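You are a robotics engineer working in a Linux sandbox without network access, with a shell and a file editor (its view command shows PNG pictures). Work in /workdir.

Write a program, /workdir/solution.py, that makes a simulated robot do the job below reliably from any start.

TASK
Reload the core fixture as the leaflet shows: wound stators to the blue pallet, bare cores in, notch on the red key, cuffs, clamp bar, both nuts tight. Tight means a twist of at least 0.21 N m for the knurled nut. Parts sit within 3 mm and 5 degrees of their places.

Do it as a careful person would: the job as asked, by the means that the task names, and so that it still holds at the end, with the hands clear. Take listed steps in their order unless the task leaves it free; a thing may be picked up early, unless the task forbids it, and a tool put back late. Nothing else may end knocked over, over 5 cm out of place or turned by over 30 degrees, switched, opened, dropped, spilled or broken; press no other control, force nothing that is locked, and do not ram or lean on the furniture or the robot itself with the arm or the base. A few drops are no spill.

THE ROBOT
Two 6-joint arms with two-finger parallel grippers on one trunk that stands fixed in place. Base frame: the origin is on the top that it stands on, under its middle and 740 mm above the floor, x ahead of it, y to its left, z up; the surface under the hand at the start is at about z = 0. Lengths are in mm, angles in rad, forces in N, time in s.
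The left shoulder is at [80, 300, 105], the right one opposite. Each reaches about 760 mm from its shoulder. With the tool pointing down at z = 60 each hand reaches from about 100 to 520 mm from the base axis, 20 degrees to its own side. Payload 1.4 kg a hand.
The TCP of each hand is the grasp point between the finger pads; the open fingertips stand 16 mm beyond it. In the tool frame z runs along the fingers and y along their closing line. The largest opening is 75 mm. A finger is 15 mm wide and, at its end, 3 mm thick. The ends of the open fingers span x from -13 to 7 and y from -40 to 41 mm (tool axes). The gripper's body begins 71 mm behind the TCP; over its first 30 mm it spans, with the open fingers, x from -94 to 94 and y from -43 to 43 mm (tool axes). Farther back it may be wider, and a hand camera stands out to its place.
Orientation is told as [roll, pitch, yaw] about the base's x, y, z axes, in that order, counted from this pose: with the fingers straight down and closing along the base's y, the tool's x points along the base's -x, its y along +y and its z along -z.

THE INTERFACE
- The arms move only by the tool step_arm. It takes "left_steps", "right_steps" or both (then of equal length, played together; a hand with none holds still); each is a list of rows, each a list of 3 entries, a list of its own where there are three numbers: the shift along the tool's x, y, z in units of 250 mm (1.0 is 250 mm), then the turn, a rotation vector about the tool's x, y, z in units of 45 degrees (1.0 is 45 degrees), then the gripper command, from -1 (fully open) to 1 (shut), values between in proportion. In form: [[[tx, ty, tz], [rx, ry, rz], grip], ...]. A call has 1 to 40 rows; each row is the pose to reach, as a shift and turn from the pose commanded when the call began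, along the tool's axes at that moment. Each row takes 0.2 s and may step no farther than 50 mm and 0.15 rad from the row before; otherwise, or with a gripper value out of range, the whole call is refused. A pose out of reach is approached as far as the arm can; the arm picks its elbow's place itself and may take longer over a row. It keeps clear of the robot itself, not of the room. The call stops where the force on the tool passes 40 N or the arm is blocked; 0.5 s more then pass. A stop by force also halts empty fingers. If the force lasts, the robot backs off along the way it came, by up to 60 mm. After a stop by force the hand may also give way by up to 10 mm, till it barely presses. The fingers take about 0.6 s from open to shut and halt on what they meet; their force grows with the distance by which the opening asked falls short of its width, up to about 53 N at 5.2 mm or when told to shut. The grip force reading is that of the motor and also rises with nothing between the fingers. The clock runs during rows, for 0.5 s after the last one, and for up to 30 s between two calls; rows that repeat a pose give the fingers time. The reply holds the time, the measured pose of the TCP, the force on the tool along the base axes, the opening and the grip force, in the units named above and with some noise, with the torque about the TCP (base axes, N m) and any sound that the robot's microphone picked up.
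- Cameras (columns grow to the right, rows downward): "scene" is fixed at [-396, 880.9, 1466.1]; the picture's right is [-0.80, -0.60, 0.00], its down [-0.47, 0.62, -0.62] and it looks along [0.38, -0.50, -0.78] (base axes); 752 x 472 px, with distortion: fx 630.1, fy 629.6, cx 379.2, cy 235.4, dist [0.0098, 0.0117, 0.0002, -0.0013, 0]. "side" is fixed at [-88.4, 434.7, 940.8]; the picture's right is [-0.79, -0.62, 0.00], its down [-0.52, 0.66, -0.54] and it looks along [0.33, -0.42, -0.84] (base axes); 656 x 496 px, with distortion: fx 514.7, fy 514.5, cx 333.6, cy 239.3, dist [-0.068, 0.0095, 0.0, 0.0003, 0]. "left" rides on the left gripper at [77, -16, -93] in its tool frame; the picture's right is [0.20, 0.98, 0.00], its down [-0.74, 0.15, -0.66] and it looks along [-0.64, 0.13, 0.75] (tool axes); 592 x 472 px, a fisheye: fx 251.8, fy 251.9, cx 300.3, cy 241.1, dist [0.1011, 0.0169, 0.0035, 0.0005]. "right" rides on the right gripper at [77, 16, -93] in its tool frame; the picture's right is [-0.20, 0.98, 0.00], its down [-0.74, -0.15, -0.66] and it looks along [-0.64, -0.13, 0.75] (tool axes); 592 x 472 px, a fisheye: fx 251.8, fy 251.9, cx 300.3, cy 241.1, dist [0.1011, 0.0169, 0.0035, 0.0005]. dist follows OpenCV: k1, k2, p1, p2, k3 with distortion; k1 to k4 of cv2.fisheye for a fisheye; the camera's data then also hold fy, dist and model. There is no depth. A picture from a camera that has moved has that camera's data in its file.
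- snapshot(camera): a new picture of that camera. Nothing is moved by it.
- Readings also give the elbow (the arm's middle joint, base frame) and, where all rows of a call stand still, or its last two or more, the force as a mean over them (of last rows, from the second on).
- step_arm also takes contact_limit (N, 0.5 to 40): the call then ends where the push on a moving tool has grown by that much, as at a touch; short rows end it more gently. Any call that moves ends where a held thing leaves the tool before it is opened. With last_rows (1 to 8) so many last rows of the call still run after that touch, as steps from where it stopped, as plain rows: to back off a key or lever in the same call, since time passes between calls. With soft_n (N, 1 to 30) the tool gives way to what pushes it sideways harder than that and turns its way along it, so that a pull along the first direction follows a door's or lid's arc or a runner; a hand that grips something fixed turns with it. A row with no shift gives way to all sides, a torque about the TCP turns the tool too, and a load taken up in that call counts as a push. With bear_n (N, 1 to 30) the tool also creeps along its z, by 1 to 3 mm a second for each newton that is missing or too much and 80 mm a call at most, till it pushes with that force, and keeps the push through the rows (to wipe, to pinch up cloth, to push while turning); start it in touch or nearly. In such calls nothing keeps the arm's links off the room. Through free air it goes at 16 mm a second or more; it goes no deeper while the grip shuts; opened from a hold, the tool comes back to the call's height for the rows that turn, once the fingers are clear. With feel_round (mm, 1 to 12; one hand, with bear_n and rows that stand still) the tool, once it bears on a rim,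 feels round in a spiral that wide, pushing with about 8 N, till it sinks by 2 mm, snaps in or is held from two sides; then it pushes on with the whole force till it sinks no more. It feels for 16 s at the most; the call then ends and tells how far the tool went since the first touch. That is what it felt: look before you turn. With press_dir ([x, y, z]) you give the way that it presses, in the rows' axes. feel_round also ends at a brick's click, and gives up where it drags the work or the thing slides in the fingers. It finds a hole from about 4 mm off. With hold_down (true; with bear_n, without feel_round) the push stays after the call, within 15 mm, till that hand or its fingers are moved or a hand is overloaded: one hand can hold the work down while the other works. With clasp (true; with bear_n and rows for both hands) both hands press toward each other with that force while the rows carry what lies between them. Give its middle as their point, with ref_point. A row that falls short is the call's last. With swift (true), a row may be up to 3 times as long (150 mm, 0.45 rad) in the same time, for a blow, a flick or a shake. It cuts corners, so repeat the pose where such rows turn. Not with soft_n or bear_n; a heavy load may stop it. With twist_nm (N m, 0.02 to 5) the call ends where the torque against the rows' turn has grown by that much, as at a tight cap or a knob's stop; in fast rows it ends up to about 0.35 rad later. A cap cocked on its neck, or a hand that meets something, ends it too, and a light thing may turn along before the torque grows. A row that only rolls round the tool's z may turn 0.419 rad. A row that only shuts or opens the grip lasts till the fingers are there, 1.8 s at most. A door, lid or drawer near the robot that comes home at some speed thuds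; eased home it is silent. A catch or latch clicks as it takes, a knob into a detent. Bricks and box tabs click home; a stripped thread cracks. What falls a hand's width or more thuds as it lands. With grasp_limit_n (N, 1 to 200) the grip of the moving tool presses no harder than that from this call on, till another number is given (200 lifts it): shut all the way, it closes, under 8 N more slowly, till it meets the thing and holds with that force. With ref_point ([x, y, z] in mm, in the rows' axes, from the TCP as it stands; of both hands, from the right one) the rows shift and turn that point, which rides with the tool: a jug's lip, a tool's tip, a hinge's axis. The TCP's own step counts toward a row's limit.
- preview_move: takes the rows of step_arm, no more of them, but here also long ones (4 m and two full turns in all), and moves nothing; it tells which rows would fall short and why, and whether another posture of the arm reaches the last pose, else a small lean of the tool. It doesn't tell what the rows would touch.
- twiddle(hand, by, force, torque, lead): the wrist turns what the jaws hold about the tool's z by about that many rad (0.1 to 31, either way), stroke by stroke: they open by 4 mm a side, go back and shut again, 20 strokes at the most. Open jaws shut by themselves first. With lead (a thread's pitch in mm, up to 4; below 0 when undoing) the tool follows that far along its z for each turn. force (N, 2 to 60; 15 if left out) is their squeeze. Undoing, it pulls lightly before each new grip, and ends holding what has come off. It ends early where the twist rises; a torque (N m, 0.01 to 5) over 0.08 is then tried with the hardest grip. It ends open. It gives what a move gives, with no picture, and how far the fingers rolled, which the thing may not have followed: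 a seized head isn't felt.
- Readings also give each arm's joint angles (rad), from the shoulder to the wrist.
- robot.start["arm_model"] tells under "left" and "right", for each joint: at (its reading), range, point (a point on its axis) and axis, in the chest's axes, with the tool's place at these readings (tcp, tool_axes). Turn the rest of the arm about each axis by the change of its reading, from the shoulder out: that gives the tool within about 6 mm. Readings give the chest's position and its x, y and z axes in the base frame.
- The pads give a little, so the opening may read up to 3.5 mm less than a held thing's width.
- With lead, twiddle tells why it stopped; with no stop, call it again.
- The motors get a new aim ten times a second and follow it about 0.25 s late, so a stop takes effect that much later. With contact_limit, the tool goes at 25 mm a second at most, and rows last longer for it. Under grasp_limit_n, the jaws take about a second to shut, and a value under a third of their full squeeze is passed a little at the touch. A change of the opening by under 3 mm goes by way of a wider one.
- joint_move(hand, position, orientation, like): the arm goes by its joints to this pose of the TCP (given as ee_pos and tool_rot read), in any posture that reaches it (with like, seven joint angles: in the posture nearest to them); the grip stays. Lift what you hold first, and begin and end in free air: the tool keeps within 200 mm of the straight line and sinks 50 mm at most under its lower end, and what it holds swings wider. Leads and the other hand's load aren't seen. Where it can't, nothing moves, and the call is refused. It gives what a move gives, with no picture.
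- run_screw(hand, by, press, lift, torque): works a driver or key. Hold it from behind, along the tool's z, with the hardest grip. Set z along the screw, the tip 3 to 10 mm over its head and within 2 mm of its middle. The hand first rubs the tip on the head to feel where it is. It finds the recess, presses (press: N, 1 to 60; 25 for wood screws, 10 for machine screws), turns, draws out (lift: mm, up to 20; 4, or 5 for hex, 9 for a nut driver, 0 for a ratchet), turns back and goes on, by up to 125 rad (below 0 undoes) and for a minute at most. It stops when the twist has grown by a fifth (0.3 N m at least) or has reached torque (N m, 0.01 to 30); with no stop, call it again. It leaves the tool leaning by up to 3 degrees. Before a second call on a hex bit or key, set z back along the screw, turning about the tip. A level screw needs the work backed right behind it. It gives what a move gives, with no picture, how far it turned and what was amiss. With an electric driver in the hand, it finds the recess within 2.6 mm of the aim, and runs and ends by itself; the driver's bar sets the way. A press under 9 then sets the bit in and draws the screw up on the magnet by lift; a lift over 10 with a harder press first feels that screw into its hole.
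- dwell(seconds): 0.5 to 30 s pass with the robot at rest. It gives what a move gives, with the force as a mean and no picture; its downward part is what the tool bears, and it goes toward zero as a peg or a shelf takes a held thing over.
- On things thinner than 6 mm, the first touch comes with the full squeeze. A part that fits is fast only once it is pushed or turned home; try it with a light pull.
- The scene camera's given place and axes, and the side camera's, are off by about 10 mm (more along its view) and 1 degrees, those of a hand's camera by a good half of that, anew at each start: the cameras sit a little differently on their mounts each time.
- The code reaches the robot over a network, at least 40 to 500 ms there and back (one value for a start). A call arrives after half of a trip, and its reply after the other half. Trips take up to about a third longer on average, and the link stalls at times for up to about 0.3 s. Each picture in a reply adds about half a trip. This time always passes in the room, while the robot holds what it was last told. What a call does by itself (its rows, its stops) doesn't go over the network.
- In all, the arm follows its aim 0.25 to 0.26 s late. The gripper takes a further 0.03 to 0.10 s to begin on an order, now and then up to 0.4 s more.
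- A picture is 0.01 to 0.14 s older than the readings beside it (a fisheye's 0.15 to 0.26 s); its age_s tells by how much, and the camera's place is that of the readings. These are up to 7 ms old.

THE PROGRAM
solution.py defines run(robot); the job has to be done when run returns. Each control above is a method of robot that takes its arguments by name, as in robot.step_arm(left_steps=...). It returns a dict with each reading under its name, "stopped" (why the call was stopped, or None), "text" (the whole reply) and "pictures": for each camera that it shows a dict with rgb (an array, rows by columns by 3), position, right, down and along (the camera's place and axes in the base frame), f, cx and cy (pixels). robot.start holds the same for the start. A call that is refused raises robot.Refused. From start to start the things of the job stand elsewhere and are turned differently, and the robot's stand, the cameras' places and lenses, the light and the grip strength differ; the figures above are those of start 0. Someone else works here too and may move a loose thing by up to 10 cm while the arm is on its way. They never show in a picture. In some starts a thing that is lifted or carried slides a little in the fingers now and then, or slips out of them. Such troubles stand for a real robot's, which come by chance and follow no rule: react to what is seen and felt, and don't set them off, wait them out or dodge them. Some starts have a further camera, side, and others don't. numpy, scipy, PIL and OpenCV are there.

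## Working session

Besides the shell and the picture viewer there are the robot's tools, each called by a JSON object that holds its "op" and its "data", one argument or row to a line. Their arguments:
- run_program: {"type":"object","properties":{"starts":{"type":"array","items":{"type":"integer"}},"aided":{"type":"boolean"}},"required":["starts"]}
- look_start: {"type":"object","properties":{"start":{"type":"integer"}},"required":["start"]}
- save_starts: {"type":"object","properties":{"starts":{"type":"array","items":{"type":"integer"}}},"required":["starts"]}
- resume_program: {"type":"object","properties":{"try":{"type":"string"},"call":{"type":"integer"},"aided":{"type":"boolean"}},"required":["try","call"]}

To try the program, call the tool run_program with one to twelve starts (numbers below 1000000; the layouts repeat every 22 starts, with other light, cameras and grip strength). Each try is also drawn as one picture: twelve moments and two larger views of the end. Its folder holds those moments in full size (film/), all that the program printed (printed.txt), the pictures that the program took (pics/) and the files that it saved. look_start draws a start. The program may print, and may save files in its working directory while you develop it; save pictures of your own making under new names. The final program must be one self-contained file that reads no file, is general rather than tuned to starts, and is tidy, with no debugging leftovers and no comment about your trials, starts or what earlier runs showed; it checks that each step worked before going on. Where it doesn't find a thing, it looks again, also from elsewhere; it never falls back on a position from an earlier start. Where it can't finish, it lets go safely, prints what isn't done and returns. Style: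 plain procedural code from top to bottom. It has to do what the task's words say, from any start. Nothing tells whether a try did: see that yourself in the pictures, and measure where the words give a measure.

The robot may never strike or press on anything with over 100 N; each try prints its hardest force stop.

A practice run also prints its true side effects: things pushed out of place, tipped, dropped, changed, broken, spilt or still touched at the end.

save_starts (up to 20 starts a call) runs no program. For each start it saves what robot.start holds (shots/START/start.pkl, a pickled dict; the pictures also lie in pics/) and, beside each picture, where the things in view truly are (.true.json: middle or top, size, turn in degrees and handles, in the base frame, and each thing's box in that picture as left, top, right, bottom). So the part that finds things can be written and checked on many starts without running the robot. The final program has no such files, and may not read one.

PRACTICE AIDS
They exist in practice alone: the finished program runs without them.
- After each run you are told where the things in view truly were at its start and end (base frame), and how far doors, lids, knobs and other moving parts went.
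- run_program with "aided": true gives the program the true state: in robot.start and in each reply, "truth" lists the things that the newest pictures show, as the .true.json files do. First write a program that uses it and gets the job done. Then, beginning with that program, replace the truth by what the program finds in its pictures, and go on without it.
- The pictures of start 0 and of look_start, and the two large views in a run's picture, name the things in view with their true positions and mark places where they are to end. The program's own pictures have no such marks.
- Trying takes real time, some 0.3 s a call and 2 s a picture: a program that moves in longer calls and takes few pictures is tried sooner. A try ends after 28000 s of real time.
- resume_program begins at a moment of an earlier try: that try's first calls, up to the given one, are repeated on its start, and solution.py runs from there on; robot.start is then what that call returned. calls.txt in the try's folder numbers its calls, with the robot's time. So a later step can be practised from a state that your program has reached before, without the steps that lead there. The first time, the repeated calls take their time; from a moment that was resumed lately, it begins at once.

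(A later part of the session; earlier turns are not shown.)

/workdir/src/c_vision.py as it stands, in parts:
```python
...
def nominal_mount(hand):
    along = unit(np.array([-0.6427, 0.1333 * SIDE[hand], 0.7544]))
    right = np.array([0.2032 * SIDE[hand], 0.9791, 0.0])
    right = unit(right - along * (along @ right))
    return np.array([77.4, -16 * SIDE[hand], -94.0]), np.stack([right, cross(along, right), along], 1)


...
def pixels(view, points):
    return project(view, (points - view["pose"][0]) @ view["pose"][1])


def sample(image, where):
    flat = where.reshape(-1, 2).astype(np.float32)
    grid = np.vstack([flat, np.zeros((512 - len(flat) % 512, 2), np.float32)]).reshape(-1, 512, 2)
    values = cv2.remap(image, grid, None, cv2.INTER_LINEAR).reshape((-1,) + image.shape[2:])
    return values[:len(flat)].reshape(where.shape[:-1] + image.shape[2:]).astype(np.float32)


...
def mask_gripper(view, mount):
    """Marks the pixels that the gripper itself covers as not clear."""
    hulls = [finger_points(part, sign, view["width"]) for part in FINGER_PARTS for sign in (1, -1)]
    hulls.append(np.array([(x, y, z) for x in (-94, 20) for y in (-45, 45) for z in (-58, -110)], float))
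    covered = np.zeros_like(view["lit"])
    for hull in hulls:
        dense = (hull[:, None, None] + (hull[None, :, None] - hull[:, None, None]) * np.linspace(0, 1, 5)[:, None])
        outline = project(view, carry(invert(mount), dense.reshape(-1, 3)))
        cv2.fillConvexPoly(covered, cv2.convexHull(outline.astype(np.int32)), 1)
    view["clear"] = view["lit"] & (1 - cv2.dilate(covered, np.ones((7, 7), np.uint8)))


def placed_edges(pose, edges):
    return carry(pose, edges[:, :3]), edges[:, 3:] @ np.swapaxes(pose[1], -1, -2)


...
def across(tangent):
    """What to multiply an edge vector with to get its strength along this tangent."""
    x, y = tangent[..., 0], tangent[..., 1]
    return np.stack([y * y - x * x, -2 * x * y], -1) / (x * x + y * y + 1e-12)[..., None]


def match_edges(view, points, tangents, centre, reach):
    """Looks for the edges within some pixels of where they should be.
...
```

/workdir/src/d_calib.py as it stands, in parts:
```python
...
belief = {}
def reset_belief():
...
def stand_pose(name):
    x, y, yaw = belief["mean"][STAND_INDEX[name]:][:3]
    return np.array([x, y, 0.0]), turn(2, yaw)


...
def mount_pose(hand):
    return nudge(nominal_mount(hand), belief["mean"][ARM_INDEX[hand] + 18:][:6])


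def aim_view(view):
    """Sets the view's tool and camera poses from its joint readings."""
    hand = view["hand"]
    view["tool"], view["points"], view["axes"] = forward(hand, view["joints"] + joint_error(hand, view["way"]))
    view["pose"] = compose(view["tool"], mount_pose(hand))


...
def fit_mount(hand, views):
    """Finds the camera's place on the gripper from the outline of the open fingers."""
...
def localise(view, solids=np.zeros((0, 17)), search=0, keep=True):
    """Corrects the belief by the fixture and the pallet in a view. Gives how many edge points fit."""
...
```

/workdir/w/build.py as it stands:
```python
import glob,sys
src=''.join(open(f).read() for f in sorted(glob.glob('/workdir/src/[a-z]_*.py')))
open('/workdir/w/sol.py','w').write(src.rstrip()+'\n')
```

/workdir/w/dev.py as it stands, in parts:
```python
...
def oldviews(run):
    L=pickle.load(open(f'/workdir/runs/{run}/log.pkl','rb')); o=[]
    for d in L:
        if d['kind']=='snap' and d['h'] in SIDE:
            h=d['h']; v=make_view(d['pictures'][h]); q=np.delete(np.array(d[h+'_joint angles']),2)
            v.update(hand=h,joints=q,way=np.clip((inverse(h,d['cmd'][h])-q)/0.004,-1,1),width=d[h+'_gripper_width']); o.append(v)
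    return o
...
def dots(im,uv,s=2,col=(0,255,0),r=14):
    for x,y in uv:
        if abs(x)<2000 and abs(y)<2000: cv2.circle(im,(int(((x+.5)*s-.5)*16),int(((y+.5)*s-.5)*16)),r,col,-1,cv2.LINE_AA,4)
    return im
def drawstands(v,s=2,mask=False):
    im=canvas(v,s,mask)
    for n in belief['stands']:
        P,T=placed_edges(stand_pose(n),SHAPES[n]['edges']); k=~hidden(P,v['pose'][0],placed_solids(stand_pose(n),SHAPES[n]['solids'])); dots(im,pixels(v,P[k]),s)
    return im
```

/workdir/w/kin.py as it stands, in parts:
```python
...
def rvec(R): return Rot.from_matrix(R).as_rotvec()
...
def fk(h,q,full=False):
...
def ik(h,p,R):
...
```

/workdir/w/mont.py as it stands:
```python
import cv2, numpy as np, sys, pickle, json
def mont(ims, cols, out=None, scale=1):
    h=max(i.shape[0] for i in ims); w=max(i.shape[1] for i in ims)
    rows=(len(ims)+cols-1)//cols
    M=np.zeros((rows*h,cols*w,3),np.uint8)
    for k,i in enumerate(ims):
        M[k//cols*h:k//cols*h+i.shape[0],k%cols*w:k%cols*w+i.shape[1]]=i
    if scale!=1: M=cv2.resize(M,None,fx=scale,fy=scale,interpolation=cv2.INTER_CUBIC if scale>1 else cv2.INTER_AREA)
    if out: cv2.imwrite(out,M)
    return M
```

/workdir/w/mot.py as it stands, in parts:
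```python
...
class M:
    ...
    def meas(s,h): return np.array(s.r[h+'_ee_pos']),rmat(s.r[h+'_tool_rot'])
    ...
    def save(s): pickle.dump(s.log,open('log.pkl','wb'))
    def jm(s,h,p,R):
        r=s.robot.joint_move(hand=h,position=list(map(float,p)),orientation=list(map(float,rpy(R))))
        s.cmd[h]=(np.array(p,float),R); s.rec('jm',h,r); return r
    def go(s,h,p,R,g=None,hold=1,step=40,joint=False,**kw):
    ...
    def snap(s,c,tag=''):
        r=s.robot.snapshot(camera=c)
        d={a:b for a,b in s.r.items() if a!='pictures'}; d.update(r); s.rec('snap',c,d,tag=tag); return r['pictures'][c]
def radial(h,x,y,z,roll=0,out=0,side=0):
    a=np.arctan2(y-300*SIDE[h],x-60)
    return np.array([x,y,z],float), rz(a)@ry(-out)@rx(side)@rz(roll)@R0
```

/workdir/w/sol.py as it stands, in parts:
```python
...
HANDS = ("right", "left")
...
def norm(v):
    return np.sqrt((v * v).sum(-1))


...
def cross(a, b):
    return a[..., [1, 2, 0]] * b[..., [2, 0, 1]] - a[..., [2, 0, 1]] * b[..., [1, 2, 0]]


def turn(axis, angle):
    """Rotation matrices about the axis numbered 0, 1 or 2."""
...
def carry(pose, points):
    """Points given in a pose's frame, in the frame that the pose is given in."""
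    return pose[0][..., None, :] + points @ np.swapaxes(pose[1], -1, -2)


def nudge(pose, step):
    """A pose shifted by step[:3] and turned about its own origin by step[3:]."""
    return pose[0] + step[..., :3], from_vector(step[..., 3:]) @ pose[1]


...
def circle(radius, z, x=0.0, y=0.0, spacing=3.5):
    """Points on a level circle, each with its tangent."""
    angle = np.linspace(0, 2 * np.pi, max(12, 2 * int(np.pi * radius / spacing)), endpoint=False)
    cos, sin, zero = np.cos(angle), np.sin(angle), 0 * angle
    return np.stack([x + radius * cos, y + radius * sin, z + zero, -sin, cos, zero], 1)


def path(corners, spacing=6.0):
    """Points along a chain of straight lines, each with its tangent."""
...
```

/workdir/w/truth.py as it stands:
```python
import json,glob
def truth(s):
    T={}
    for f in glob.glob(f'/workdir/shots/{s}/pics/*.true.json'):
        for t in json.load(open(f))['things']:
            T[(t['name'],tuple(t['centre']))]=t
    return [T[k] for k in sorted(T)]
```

View /workdir/w/a.png

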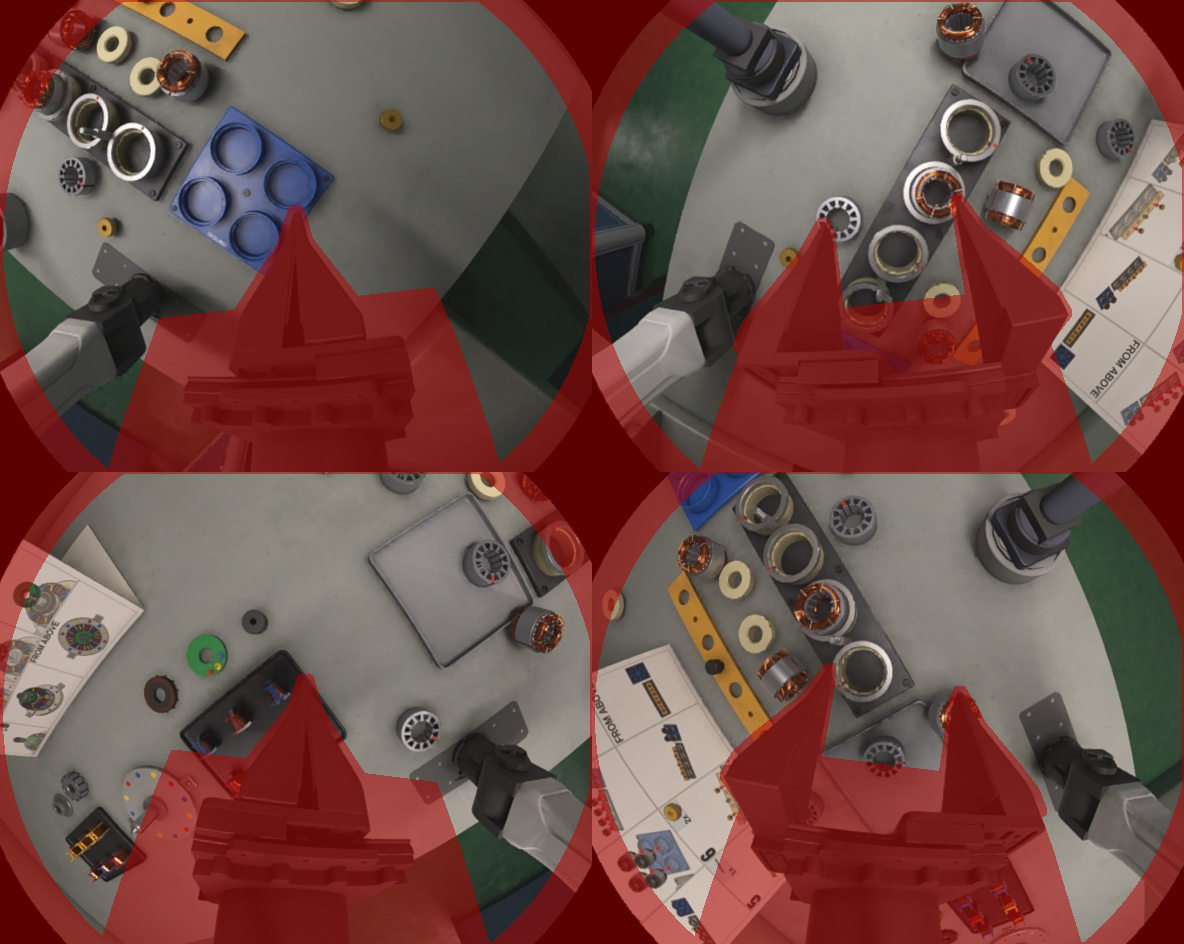

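```bash
cd /workdir/src && python3 - <<'EOF'
s=open('c_vision.py').read()
s=s.replace("hulls.append(np.array([(x, y, z) for x in (-94, 20) for y in (-45, 45) for z in (-58, -110)], float))",
"hulls.append(np.array([(x, y, z) for x, z in ((-94, -58), (8, -68), (8, -150)) for y in (-43, 43)], float))")
open('c_vision.py','w').write(s)
EOF
cat >> d_calib.py <<'EOF'
def calibrate(views):
    """Calibrates both arms from the survey's views, the one that shows the fixture best first."""
    reset_belief()
    for hand in HANDS:
        own = [view for view in views if view["hand"] == hand]
        if fit_mount(hand, [view for view in own if view["width"] > 70]) < 0.6:
            return False
        for view in own:
            mask_gripper(view, mount_pose(hand))
            aim_view(view)
    for hand in HANDS:
        facing = [view for view in views if view["hand"] == hand and abs(view["tool"][0][1]) < 190]
        hits = [localise(view, search=12000, keep=False) for view in facing]
        if max(hits) < 200 or not localise(facing[np.argmax(hits)], search=12000):
            return False
        for k in np.argsort(hits)[-2::-1]:
            localise(facing[k], search=1500)
    return True


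EOF
cd /workdir/w; cat > t1.py <<'EOF'
from dev import *
out={}
for s in (112,115,117,118,124,125,126,129):
    V=oldviews(f'007_start{s}'); t=time.time(); ok=calibrate(V)
    for v in V: localise(v)
    print(s,ok,'%.1f'%(time.time()-t),belief['mean'][48:51]*[1,1,57],np.sqrt(np.diag(belief['cov']))[48:51]*[1,1,57],' '.join('%d/%d/%d'%v['fit'] for v in V))
    for i in (0,24): print('    ',(belief['mean'][i:i+12]*1000).round(),(np.sqrt(np.diag(belief['cov']))[i:i+6]*1000).round())
    if s==117: mont([drawstands(V[k],1.5,True) for k in (0,3,5,10)],2,'a.png')
EOF
python3 t1.py
```

```text
112 True 4.1 [235.01 -82.34  -0.84] [0.46 0.59 0.1 ] 388/263/2 522/336/5 548/376/0 618/457/1 665/509/1 440/279/1 83/58/1 439/286/1 35/19/1 220/95/1 352/238/0 610/417/3 603/424/2 223/163/0 22/10/1 297/102/3
     [-17.   4.  10.  51. -16. -16.  -2.  -1.   0.   1.  -2.  -0.] [3. 2. 4. 3. 2. 3.]
     [ 28.  13.  -1.  17.  22. -31.  -4.  -1.  -0.   2.   2.   1.] [3. 4. 5. 4. 2. 4.]
115 True 3.6 [245.44  13.    -2.17] [0.49 0.6  0.09] 158/74/0 301/137/1 445/305/2 644/497/3 610/444/2 368/237/1 0/0/0 193/100/0 148/117/1 352/252/2 522/419/0 630/486/3 645/528/1 380/266/0 7/2/0 177/97/2
     [-29.   2.  15.  43.  18.   9.  -2.  -1.  -1.   0.   2.  -1.] [3. 3. 4. 3. 2. 3.]
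     [ 39.   0.  -5. -36.   0. -35.  -3.  -0.   2.   1.   3.   0.] [3. 3. 4. 3. 2. 3.]
117 True 4.3 [ 235.1  -184.18   -2.33] [0.47 0.6  0.11] 520/312/4 451/331/7 482/366/2 533/381/2 660/536/3 503/364/0 190/137/0 223/137/8 0/0/0 114/66/0 232/174/0 528/364/5 550/372/3 197/134/1 0/0/0 91/28/0
     [-34.  -1.  15.  54.  -2.  45.  -4.   0.   0.   0.   0.  -1.] [3. 2. 3. 3. 2. 3.]
     [ 11. -24.  18. -34. -54. -31.  -3.   0.   2.   1.  -0.  -0.] [3. 4. 5. 4. 3. 4.]
118 True 2.9 [237.4  123.13   0.87] [0.47 0.55 0.09] 0/0/0 155/113/1 272/200/0 513/349/1 577/375/0 284/211/1 0/0/0 192/107/0 416/255/2 544/353/4 523/384/3 570/398/3 659/537/3 476/338/0 97/59/0 346/145/2
     [21. -3.  5.  3. 12.  9. -4. -1.  1.  1. -1.  1.] [3. 3. 5. 4. 2. 3.]
     [-8. -0. 12. 35. 18.  9. -1. -1.  1.  1.  2. -1.] [3. 2. 3. 3. 2. 3.]
124 True 3.1 [ 247.47 -174.78    1.41] [0.52 0.66 0.13] 447/306/1 500/348/4 399/291/2 423/309/3 574/468/3 488/344/0 167/113/1 174/87/0 0/0/0 79/23/1 169/83/2 415/329/4 543/404/1 83/64/0 0/0/0 115/38/0
     [ 30.   5.  -7. -13.   5.  -6.  -2.  -2.   1.   1.   1.  -2.] [3. 2. 3. 3. 2. 3.]
     [-11.   1.   7.  44.  47.   8.  -2.  -0.   1.   2.   1.  -0.] [3. 4. 6. 5. 3. 5.]
125 True 3.4 [244.64  68.15  -1.19] [0.47 0.54 0.09] 133/54/0 284/131/1 406/289/0 621/488/3 592/440/2 319/226/1 62/33/0 371/205/3 285/164/3 490/348/7 557/443/3 594/454/3 654/537/3 420/312/1 86/52/1 462/248/4
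     [-34.   0.  12.  33. -39.  25.  -4.  -0.   1.   0.  -1.   2.] [2. 3. 4. 3. 2. 3.]
     [19. -0. -4. -8.  4. -1. -1.  0.  2.  1.  2. -0.] [2. 2. 3. 3. 2. 3.]
126 True 3.0 [252.08  28.8    1.84] [0.46 0.54 0.09] 59/48/0 280/221/2 507/389/0 644/518/2 604/477/2 376/278/1 114/81/2 363/307/2 201/150/0 400/272/1 571/449/1 639/474/3 653/549/2 404/287/1 44/28/0 450/215/1
     [ 27.   3.  -8. -60. -27.  -8.  -3.   0.   1.   0.   2.   0.] [2. 3. 4. 3. 2. 3.]
     [-38.   2.   1.  12. -16. -66.  -3.   0.   1.   1.   3.  -0.] [3. 3. 4. 3. 2. 3.]
129 True 2.9 [230.51 116.25  -1.07] [0.46 0.57 0.09] 73/35/0 208/144/2 264/193/1 493/385/2 566/407/0 107/75/2 0/0/0 195/117/0 429/294/2 534/377/1 520/402/2 589/425/3 659/537/4 473/324/0 144/77/0 413/186/2
     [-20. -13.  30.  73.  -2.  -7.  -1.  -1.   0.   0.  -1.  -1.] [3. 3. 5. 4. 2. 3.]
     [24.  1.  7. 46. 10. 20. -2. -1.  2.  1.  2. -2.] [3. 2. 3. 3. 2. 3.]
```

View /workdir/w/a.png

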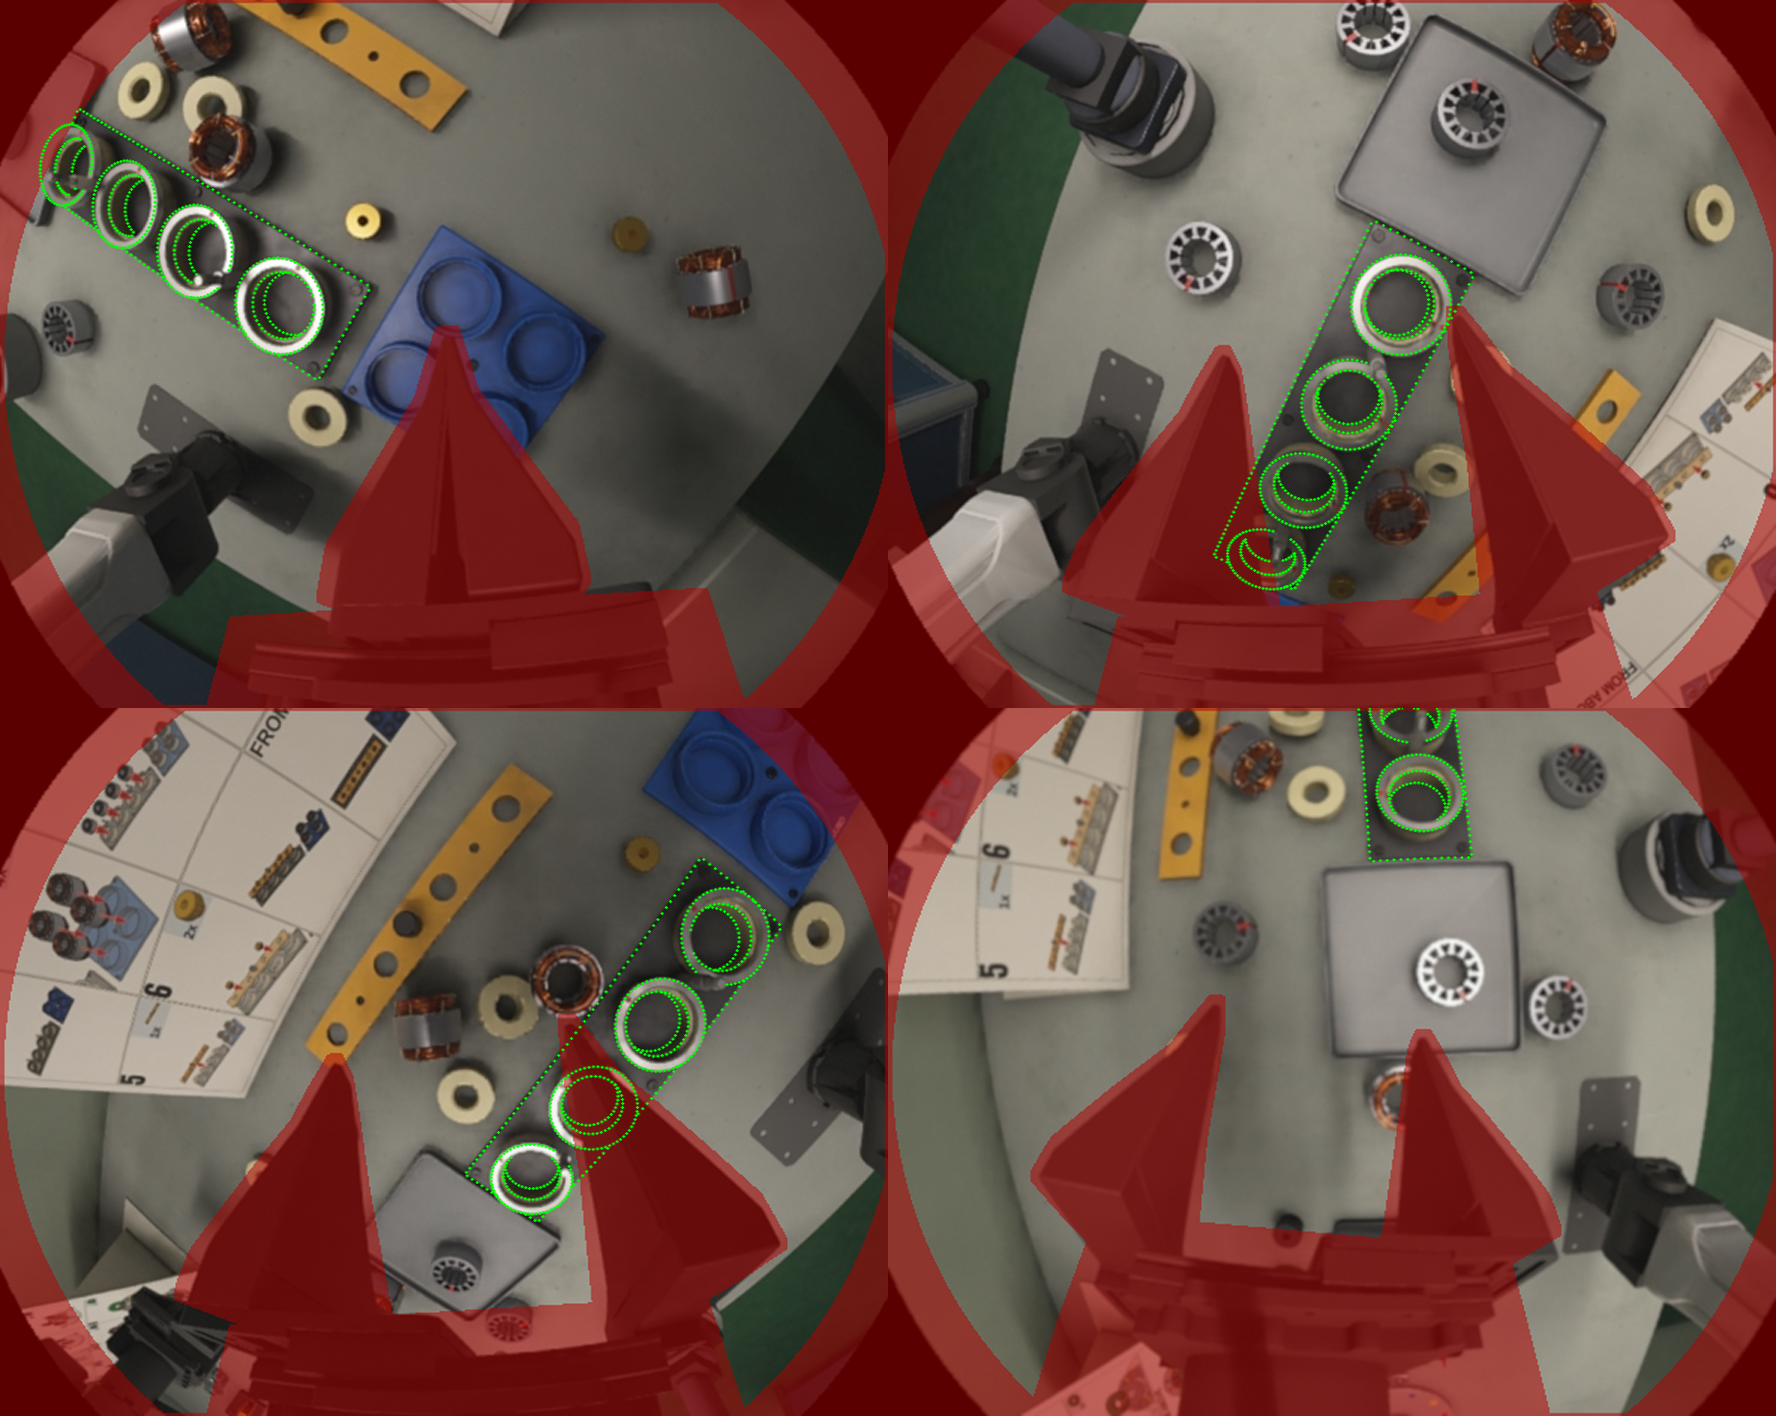

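```bash
cd /workdir/w; python3 -c "
from truth import truth
for s in (2,24,0,22,44,1,23,45):
    print(s,[(t['centre'],t['tilt']) for t in truth(s) if 'stator' in t['name']])
"; ls ../runs/007_start112 ; cat ../runs/007_start112/printed.txt | head -30
cat > t2.py <<'EOF'
from dev import *
ims=[]
for s in (112,118):
    V=oldviews(f'007_start{s}'); calibrate(V)
    for v in V: localise(v)
    for k in (3,4,12):
        v=V[k]; im=drawstands(v,2)
        for t in truth(s%22):
            if t['tilt']<3 and 'bar' not in t['name']: dots(im,pixels(v,circle(t['size'][0]/2,t['foot_top_z'][1]-12*('stator' in t['name']),*t['centre'][:2])[:,:3]),2,(255,0,255))
        ims.append(im[:650,150:1050])
mont(ims,3,'a.png',0.72)
EOF
python3 t2.py
```

```text
2 [([178.0, 147.0, 32.0], 21), ([245.0, -38.0, 43.0], 0), ([337.0, -2.0, 28.0], 90), ([356.0, -210.0, 25.0], 0)]
24 [([178.0, 147.0, 32.0], 21), ([245.0, -38.0, 43.0], 0), ([337.0, -2.0, 28.0], 90), ([356.0, -210.0, 25.0], 0)]
0 [([166.0, -111.0, 25.0], 0), ([342.0, -258.0, 29.0], 13), ([350.0, -143.0, 25.0], 0), ([466.0, -348.0, 25.0], 0)]
22 [([166.0, -111.0, 25.0], 0), ([342.0, -258.0, 29.0], 13), ([350.0, -143.0, 25.0], 0), ([466.0, -348.0, 25.0], 0)]
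44 [([166.0, -111.0, 25.0], 0), ([342.0, -258.0, 29.0], 13), ([350.0, -143.0, 25.0], 0), ([466.0, -348.0, 25.0], 0)]
1 [([161.0, 182.0, 29.0], 0), ([308.0, -31.0, 41.0], 1), ([319.0, -127.0, 25.0], 0), ([381.0, -368.0, 29.0], 11)]
23 [([161.0, 182.0, 29.0], 0), ([308.0, -31.0, 41.0], 1), ([319.0, -127.0, 25.0], 0), ([381.0, -368.0, 29.0], 11)]
45 [([161.0, 182.0, 29.0], 0), ([308.0, -31.0, 41.0], 1), ([319.0, -127.0, 25.0], 0), ([381.0, -368.0, 29.0], 11)]
calls.txt
film
film.png
log.pkl
pics
printed.txt
solution.py
```

View /workdir/w/a.png

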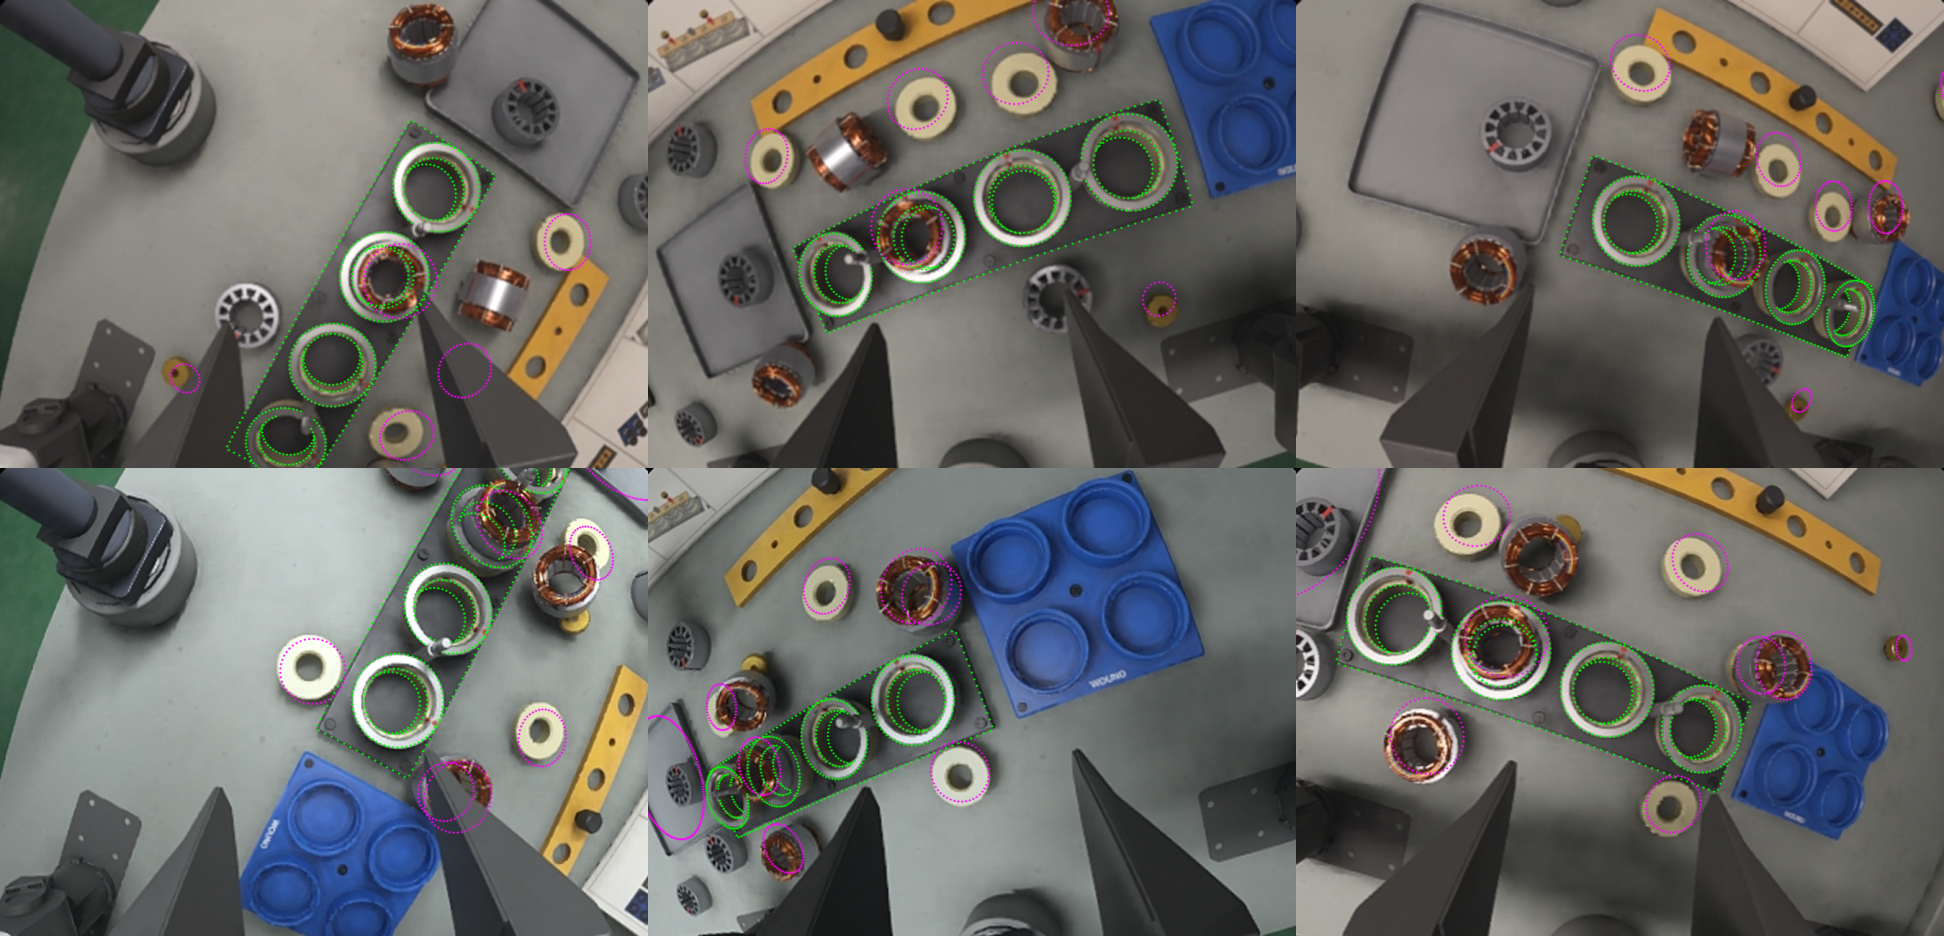

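```bash
cd /workdir/w; cat > t3.py <<'EOF'
from dev import *
ims=[]
for s in (112,115,117,118,124,125,126,129):
    V=oldviews(f'007_start{s}')
    for h in HANDS:
        C=[];I=[];per=[]
        for v in V:
            if v['hand']!=h: continue
            mask_gripper(v,nominal_mount(h)); f=cv2.GaussianBlur(v['rgb'].astype(np.float32),(0,0),1); L=np.log(f+8)
            c=np.dstack([L[...,0]-L[...,1],L[...,1]-L[...,2]])[v['clear']>0]; C.append(c); I.append(v['rgb'][v['clear']>0]); per.append(np.median(c,0))
        C=np.vstack(C); I=np.vstack(I); m=np.median(C,0); print(s,h,m,np.std(per,0).round(3),np.percentile(I,[10,50,70,95]))
        if h=='right':
            C-=m; x=np.clip((C[:,0]+1.0)*200,0,479).astype(int); y=np.clip((1.5-C[:,1])*200,0,479).astype(int)
            N=np.bincount(y*480+x,minlength=480*480); im=np.stack([np.bincount(y*480+x,I[:,k],480*480) for k in (2,1,0)],1)/(N[:,None]+1e-9)
            im=im/(im.max(1,keepdims=True)+1)*255*np.clip(np.log1p(N)/4,0,1)[:,None]; im=im.reshape(480,480,3).astype(np.uint8)
            im[::20,::20]=160; im[::100,:]=np.maximum(im[::100,:],70); im[:,::100]=np.maximum(im[:,::100],70); ims.append(im)
mont(ims,4,'a.png')
EOF
python3 t3.py
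```

```text
112 right [0.01 0.06] [0.01 0.  ] [ 42.  84. 110. 170.]
112 left [0.04 0.06] [0. 0.] [ 51. 116. 136. 189.]
115 right [-0.02  0.07] [0.01 0.  ] [ 45.  97. 126. 200.]
115 left [0.03 0.08] [0. 0.] [ 53. 122. 143. 195.]
117 right [0.02 0.08] [0.01 0.  ] [ 38.  85. 119. 170.]
117 left [0.02 0.09] [0. 0.] [ 50. 113. 132. 175.]
118 right [-0.06  0.03] [0.01 0.01] [ 36.  97. 123. 186.]
118 left [0.01 0.05] [0. 0.] [ 49. 120. 146. 190.]
124 right [-0.01  0.03] [0.01 0.  ] [ 48. 105. 134. 193.]
124 left [-0.    0.03] [0. 0.] [ 67. 153. 175. 224.]
125 right [-0.06  0.03] [0.01 0.01] [ 35.  89. 124. 182.]
125 left [0.   0.07] [0. 0.] [ 46. 113. 137. 175.]
126 right [0.02 0.07] [0.01 0.01] [ 39.  95. 126. 184.]
126 left [0.02 0.07] [0. 0.] [ 66. 150. 181. 225.]
129 right [-0.04  0.01] [0.01 0.01] [ 54. 125. 160. 238.]
129 left [-0.03  0.03] [0. 0.] [ 49. 117. 143. 182.]
```

View /workdir/w/a.png

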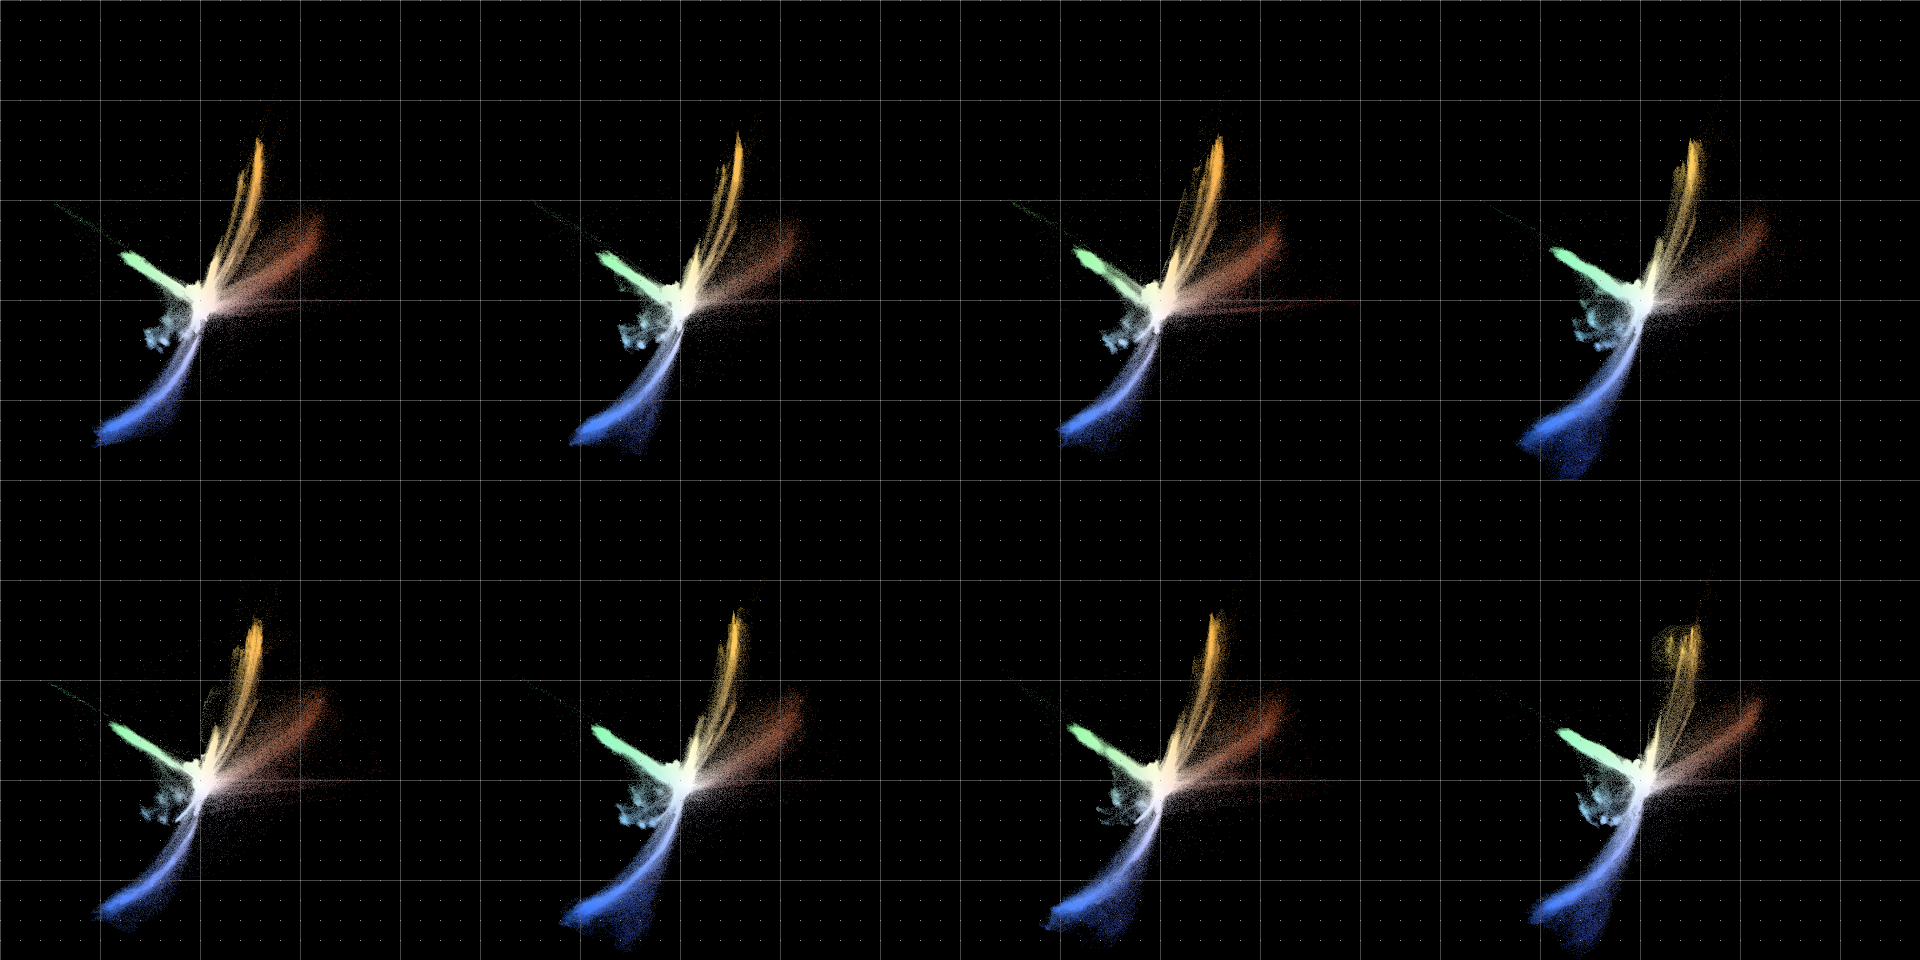

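```bash
cd /workdir/w; cat >> dev.py <<'EOF'
def rzmap(V,poses,r0,r1,z0,z1,st=0.25,n=24,dmax=260,S=14,free=False):
    r,z=np.meshgrid(np.arange(r0,r1,st),np.arange(z1,z0,-st)); A=np.zeros(r.shape); N=np.zeros(r.shape)
    for v,pose in (zip(V,poses) if free else [(v,p) for v in V for p in poses]):
        if norm(v['pose'][0]-pose[0])>dmax: continue
        for a in np.arange(n)*2*np.pi/n:
            e=pose[1]@[np.cos(a),np.sin(a),0]; P=pose[0]+r[...,None]*e+z[...,None]*pose[1][:,2]; c=P[len(P)//2,P.shape[1]//2]
            u=pixels(v,P); ok=sample(v['clear'],u)
            if not ok.any(): continue
            t=pixels(v,c+cross(pose[1][:,2],e))-pixels(v,c); E=sample(v['edge'],u)/64
            s=np.maximum(2*E@across(t)-norm(E),0); A+=s/(s+8)*ok; N+=ok
    A/=N+1; A=(A-A.min())/(A.max()-A.min()+1e-9)
    im=cv2.applyColorMap((cv2.resize(A,None,fx=S*st,fy=S*st,interpolation=cv2.INTER_CUBIC).clip(0,1)*255).astype(np.uint8),cv2.COLORMAP_TURBO)
    for zz in range(int(np.ceil(z0/2))*2,int(z1),2):
        y=int((z1-zz+st/2)*S); cv2.putText(im,str(zz),(0,y+4),0,0.4,(255,255,255),1)
        for rr in range(int(np.ceil(r0/2))*2,int(r1),2): cv2.circle(im,(int((rr-r0+st/2)*S),y),1,(255,255,255),-1)
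    for rr in range(int(np.ceil(r0/2))*2,int(r1),2): cv2.putText(im,str(rr),(int((rr-r0+st/2)*S)-7,10),0,0.4,(255,255,255),1)
    return im
def fitxy(V,edges,c,yaw=0,free=(0,1),sched=(6,5,4,3,2,1.5,1,1),dmax=330):
    pose=(np.array(c,float),turn(2,yaw)); free=list(free)
    for reach in sched:
        H=np.eye(6)*1e-3;b=np.zeros(6);n=g=0
        for v in V:
            if norm(v['pose'][0]-pose[0])>dmax: continue
            a,p,s,h=match_edges(v,*placed_edges(pose,edges),pose[0],reach); H+=a;b+=p;n+=s;g+=h
        x=np.zeros(6); x[free]=np.linalg.solve(H[np.ix_(free,free)],b[free]); pose=nudge(pose,x)
    return pose,g/max(n,1)
def cal005(run):
    V=oldviews(run); reset_belief()
    for h in HANDS:
        own=[v for v in V if v['hand']==h]; fit_mount(h,[v for v in own if v['width']>70])
        for v in own: mask_gripper(v,mount_pose(h))
        hits=[localise(v,search=12000,keep=False) for v in own[:5]]; localise(own[int(np.argmax(hits))],search=12000)
        for v in own: localise(v,search=1000)
    return [v for v in V if localise(v)]
EOF
cat > t4.py <<'EOF'
from dev import *
V=cal005('005_start0'); print(len(V),belief['mean'][48:51]); F=stand_pose('fixture')
def tomine(c): return carry(F,np.array([[c[0]-245,c[1]+80,0]]))[0]
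cu=[fitxy(V,np.vstack([circle(26,17),circle(11.5,17)]),tomine(c)) for c in ((151,-11),(326,52),(334,-27),(345,-202))]
nu=[fitxy(V,np.vstack([circle(14,18,spacing=2),circle(4,18)]),tomine(c)) for c in ((189,-289),)]
st=[fitxy(V,np.vstack([circle(28,37),circle(28,12)]),tomine(c)) for c in ((166,-111),(350,-143))]
co=[fitxy(V,np.vstack([circle(28,25+c[2]),circle(15,25+c[2])]),tomine(c)) for c in ((95,128,0),(286,208,4))]
po=[fitxy(V,np.vstack([circle(33,29)]),tomine(c)) for c in ((243,-313.4),(242,-394),(321,-314),(319,-394))]
for l in (cu,nu,st,co,po): print([(p[0][0].round(1).tolist(),round(p[1],2)) for p in l])
mont([rzmap(V,[p[0] for p in cu[:3]],8,30,-2,22,S=20,n=12),rzmap(V,[p[0] for p in nu],0,18,-2,22,S=20,dmax=330),rzmap(V,[p[0] for p in co[1:]],10,32,0,34,S=20,dmax=330)],3,'a.png')
mont([rzmap(V,[p[0] for p in st],10,32,-2,54,S=16,n=12),rzmap(V,[p[0] for p in po[:1]+po[2:3]],22,40,-2,36,S=20,dmax=300)],2,'b.png')
EOF
python3 t4.py
```

```text
44 [240.52 -79.6    0.01]
[([146.7, -11.4, 0.0], np.float64(0.7)), ([320.5, 53.2, 0.0], np.float64(0.8)), ([328.5, -26.1, 0.0], np.float64(0.84)), ([341.2, -201.3, 0.0], np.float64(0.8))]
[([186.3, -289.1, 0.0], np.float64(0.75))]
[([161.7, -111.6, 0.0], np.float64(0.51)), ([347.1, -142.0, 0.0], np.float64(0.41))]
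[([89.8, 126.9, 0.0], np.float64(0.54)), ([279.1, 208.2, 0.0], np.float64(0.49))]
[([242.1, -314.3, 0.0], np.float64(0.37)), ([240.4, -393.6, 0.0], 0.0), ([314.8, -315.3, 0.0], np.float64(0.39)), ([317.4, -392.9, 0.0], 0.0)]
```

View /workdir/w/a.png

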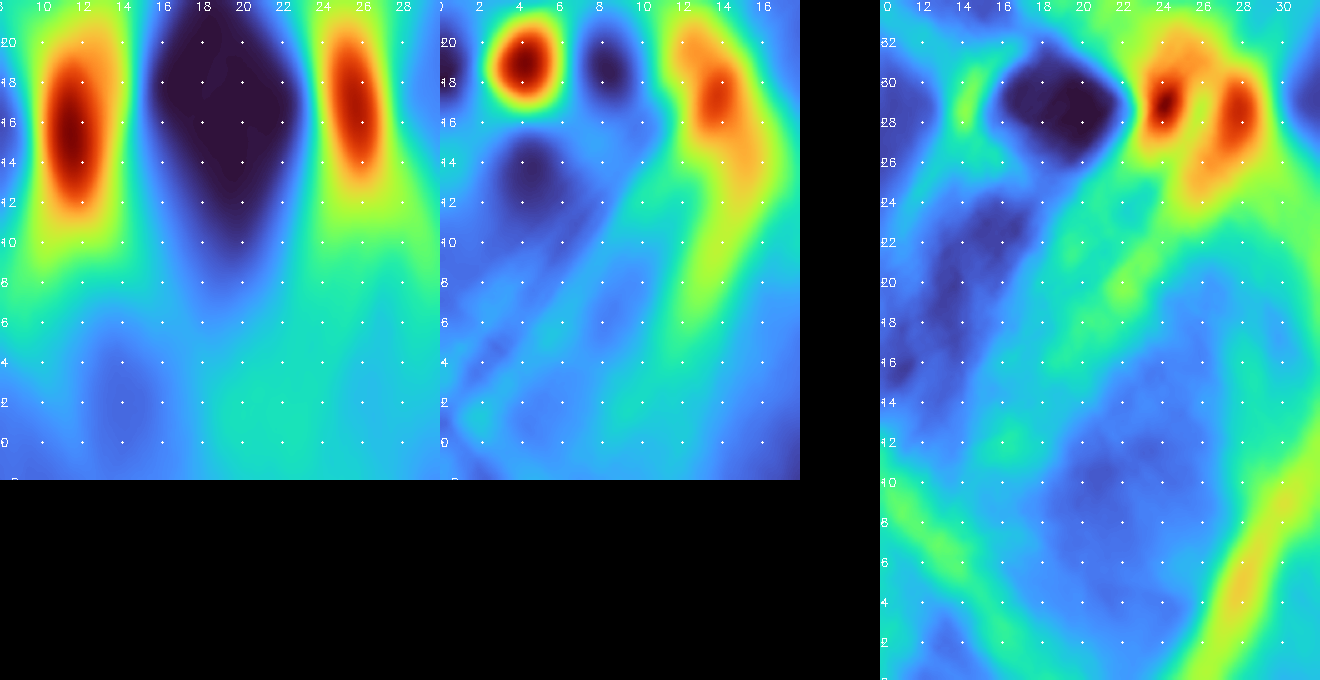

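View /workdir/w/b.png

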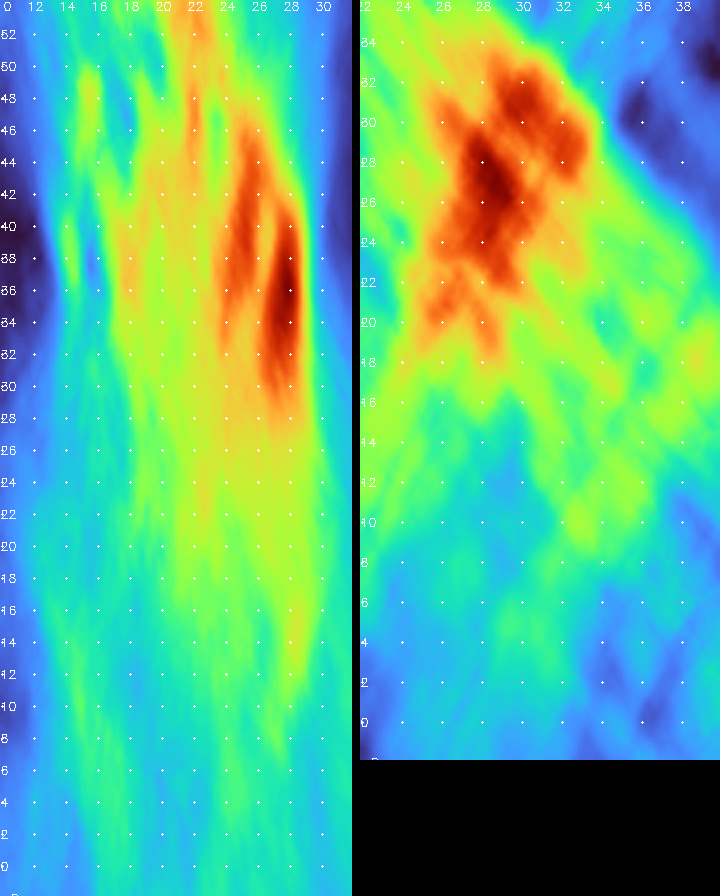

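```bash
cd /workdir; cat > solution.py <<'EOF'
import sys; sys.path.insert(0,'/workdir/w')
from mot import *
SURVEY=[(-0.5,270,200,-1.9,.3,.4),(0.0,350,230,-1.9,.3,.4),(0.55,300,210,-1.9,.3,.4),(1.0,270,200,-1.9,.3,.4),(1.1,250,200,1.9,.3,-.4),(0.5,330,230,1.9,.3,-.4),(-0.15,370,230,1.9,.3,-.4)]
D=np.array([6,15,13,10,10,11])*1e-3
def run(robot):
    m=M(robot); h='right'; s=-1; out=[]
    def rows(Q,tag):
        p0,Ra=m.cmd[h]; P=[fk(h,q) for q in Q]
        r=robot.step_arm(right_steps=[[list(map(float,Ra.T@(a-p0)/250)),list(map(float,rvec(Ra.T@B)/(np.pi/4))),-1.] for a,B in P])
        m.cmd[h]=P[-1]; m.r=r; q=ik(h,*m.meas(h)); out.append((tag,Q[-1],q,r[h+'_contact_force'],r[h+'_wrist_torque'],r['clock'])); return q
    m.jm(h,*radial(h,350,300*s,180,0,0.2))
    for k,(a,r,z,roll,o,side) in enumerate(SURVEY):
        m.go(h,*radial(h,60+r*np.cos(a),300*s+r*np.sin(a),z,roll,o,side),joint=True,hold=2); m.snap(h,'survey')
    for x,y,z,roll,o,side in [(280,-360,110,1.5,0,0),(300,-330,100,.7,0,0),(300,-360,90,0,0,0),(250,-350,100,0,.3,0),(340,-350,100,0,-.4,0),(290,-380,100,-.7,0,0),(280,-380,110,-1.5,0,0),(280,-300,120,-1.5,0,.5),(280,-420,130,0,0,0)]:
        m.go(h,*radial(h,x,y,z,roll,o,side),joint=True,hold=2); m.snap(h,'pallet')
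    rng=np.random.default_rng(0)
    for i,(x,y) in enumerate([(245,-40),(245,-250)]):
        m.go(h,*radial(h,x,y,125,0.5),joint=True,hold=2); q0=ik(h,*m.cmd[h])
        for k in list(range(0,14))+list(range(12,-10,-1))+list(range(-8,8)): rows([q0+k*D*0.25],'stair%d'%i)
        for k in range(6):
            qt=q0+rng.normal(size=6)*0.02
            rows([qt+D*a*(-1)**j for j,a in enumerate([1.6,1.6,1.4,1.3,1.2,1.1,1.0,0.9,0.8,0.7])]+[qt],'dither%d'%i)
        for k in range(6):
            qt=q0+rng.normal(size=6)*0.02
            rows([qt+D*a*(-1)**j for j,a in enumerate([3,2.5,2.1,1.8,1.5,1.3,1.1,0.9])]+[qt],'dithbig%d'%i)
    pickle.dump(out,open('fr.pkl','wb'))
    for d in m.log:
        if 'pictures' in d:
            for p in d['pictures'].values(): p['rgb']=np.array(p['rgb'])
    m.save()
EOF
```

```text
(no output)
```

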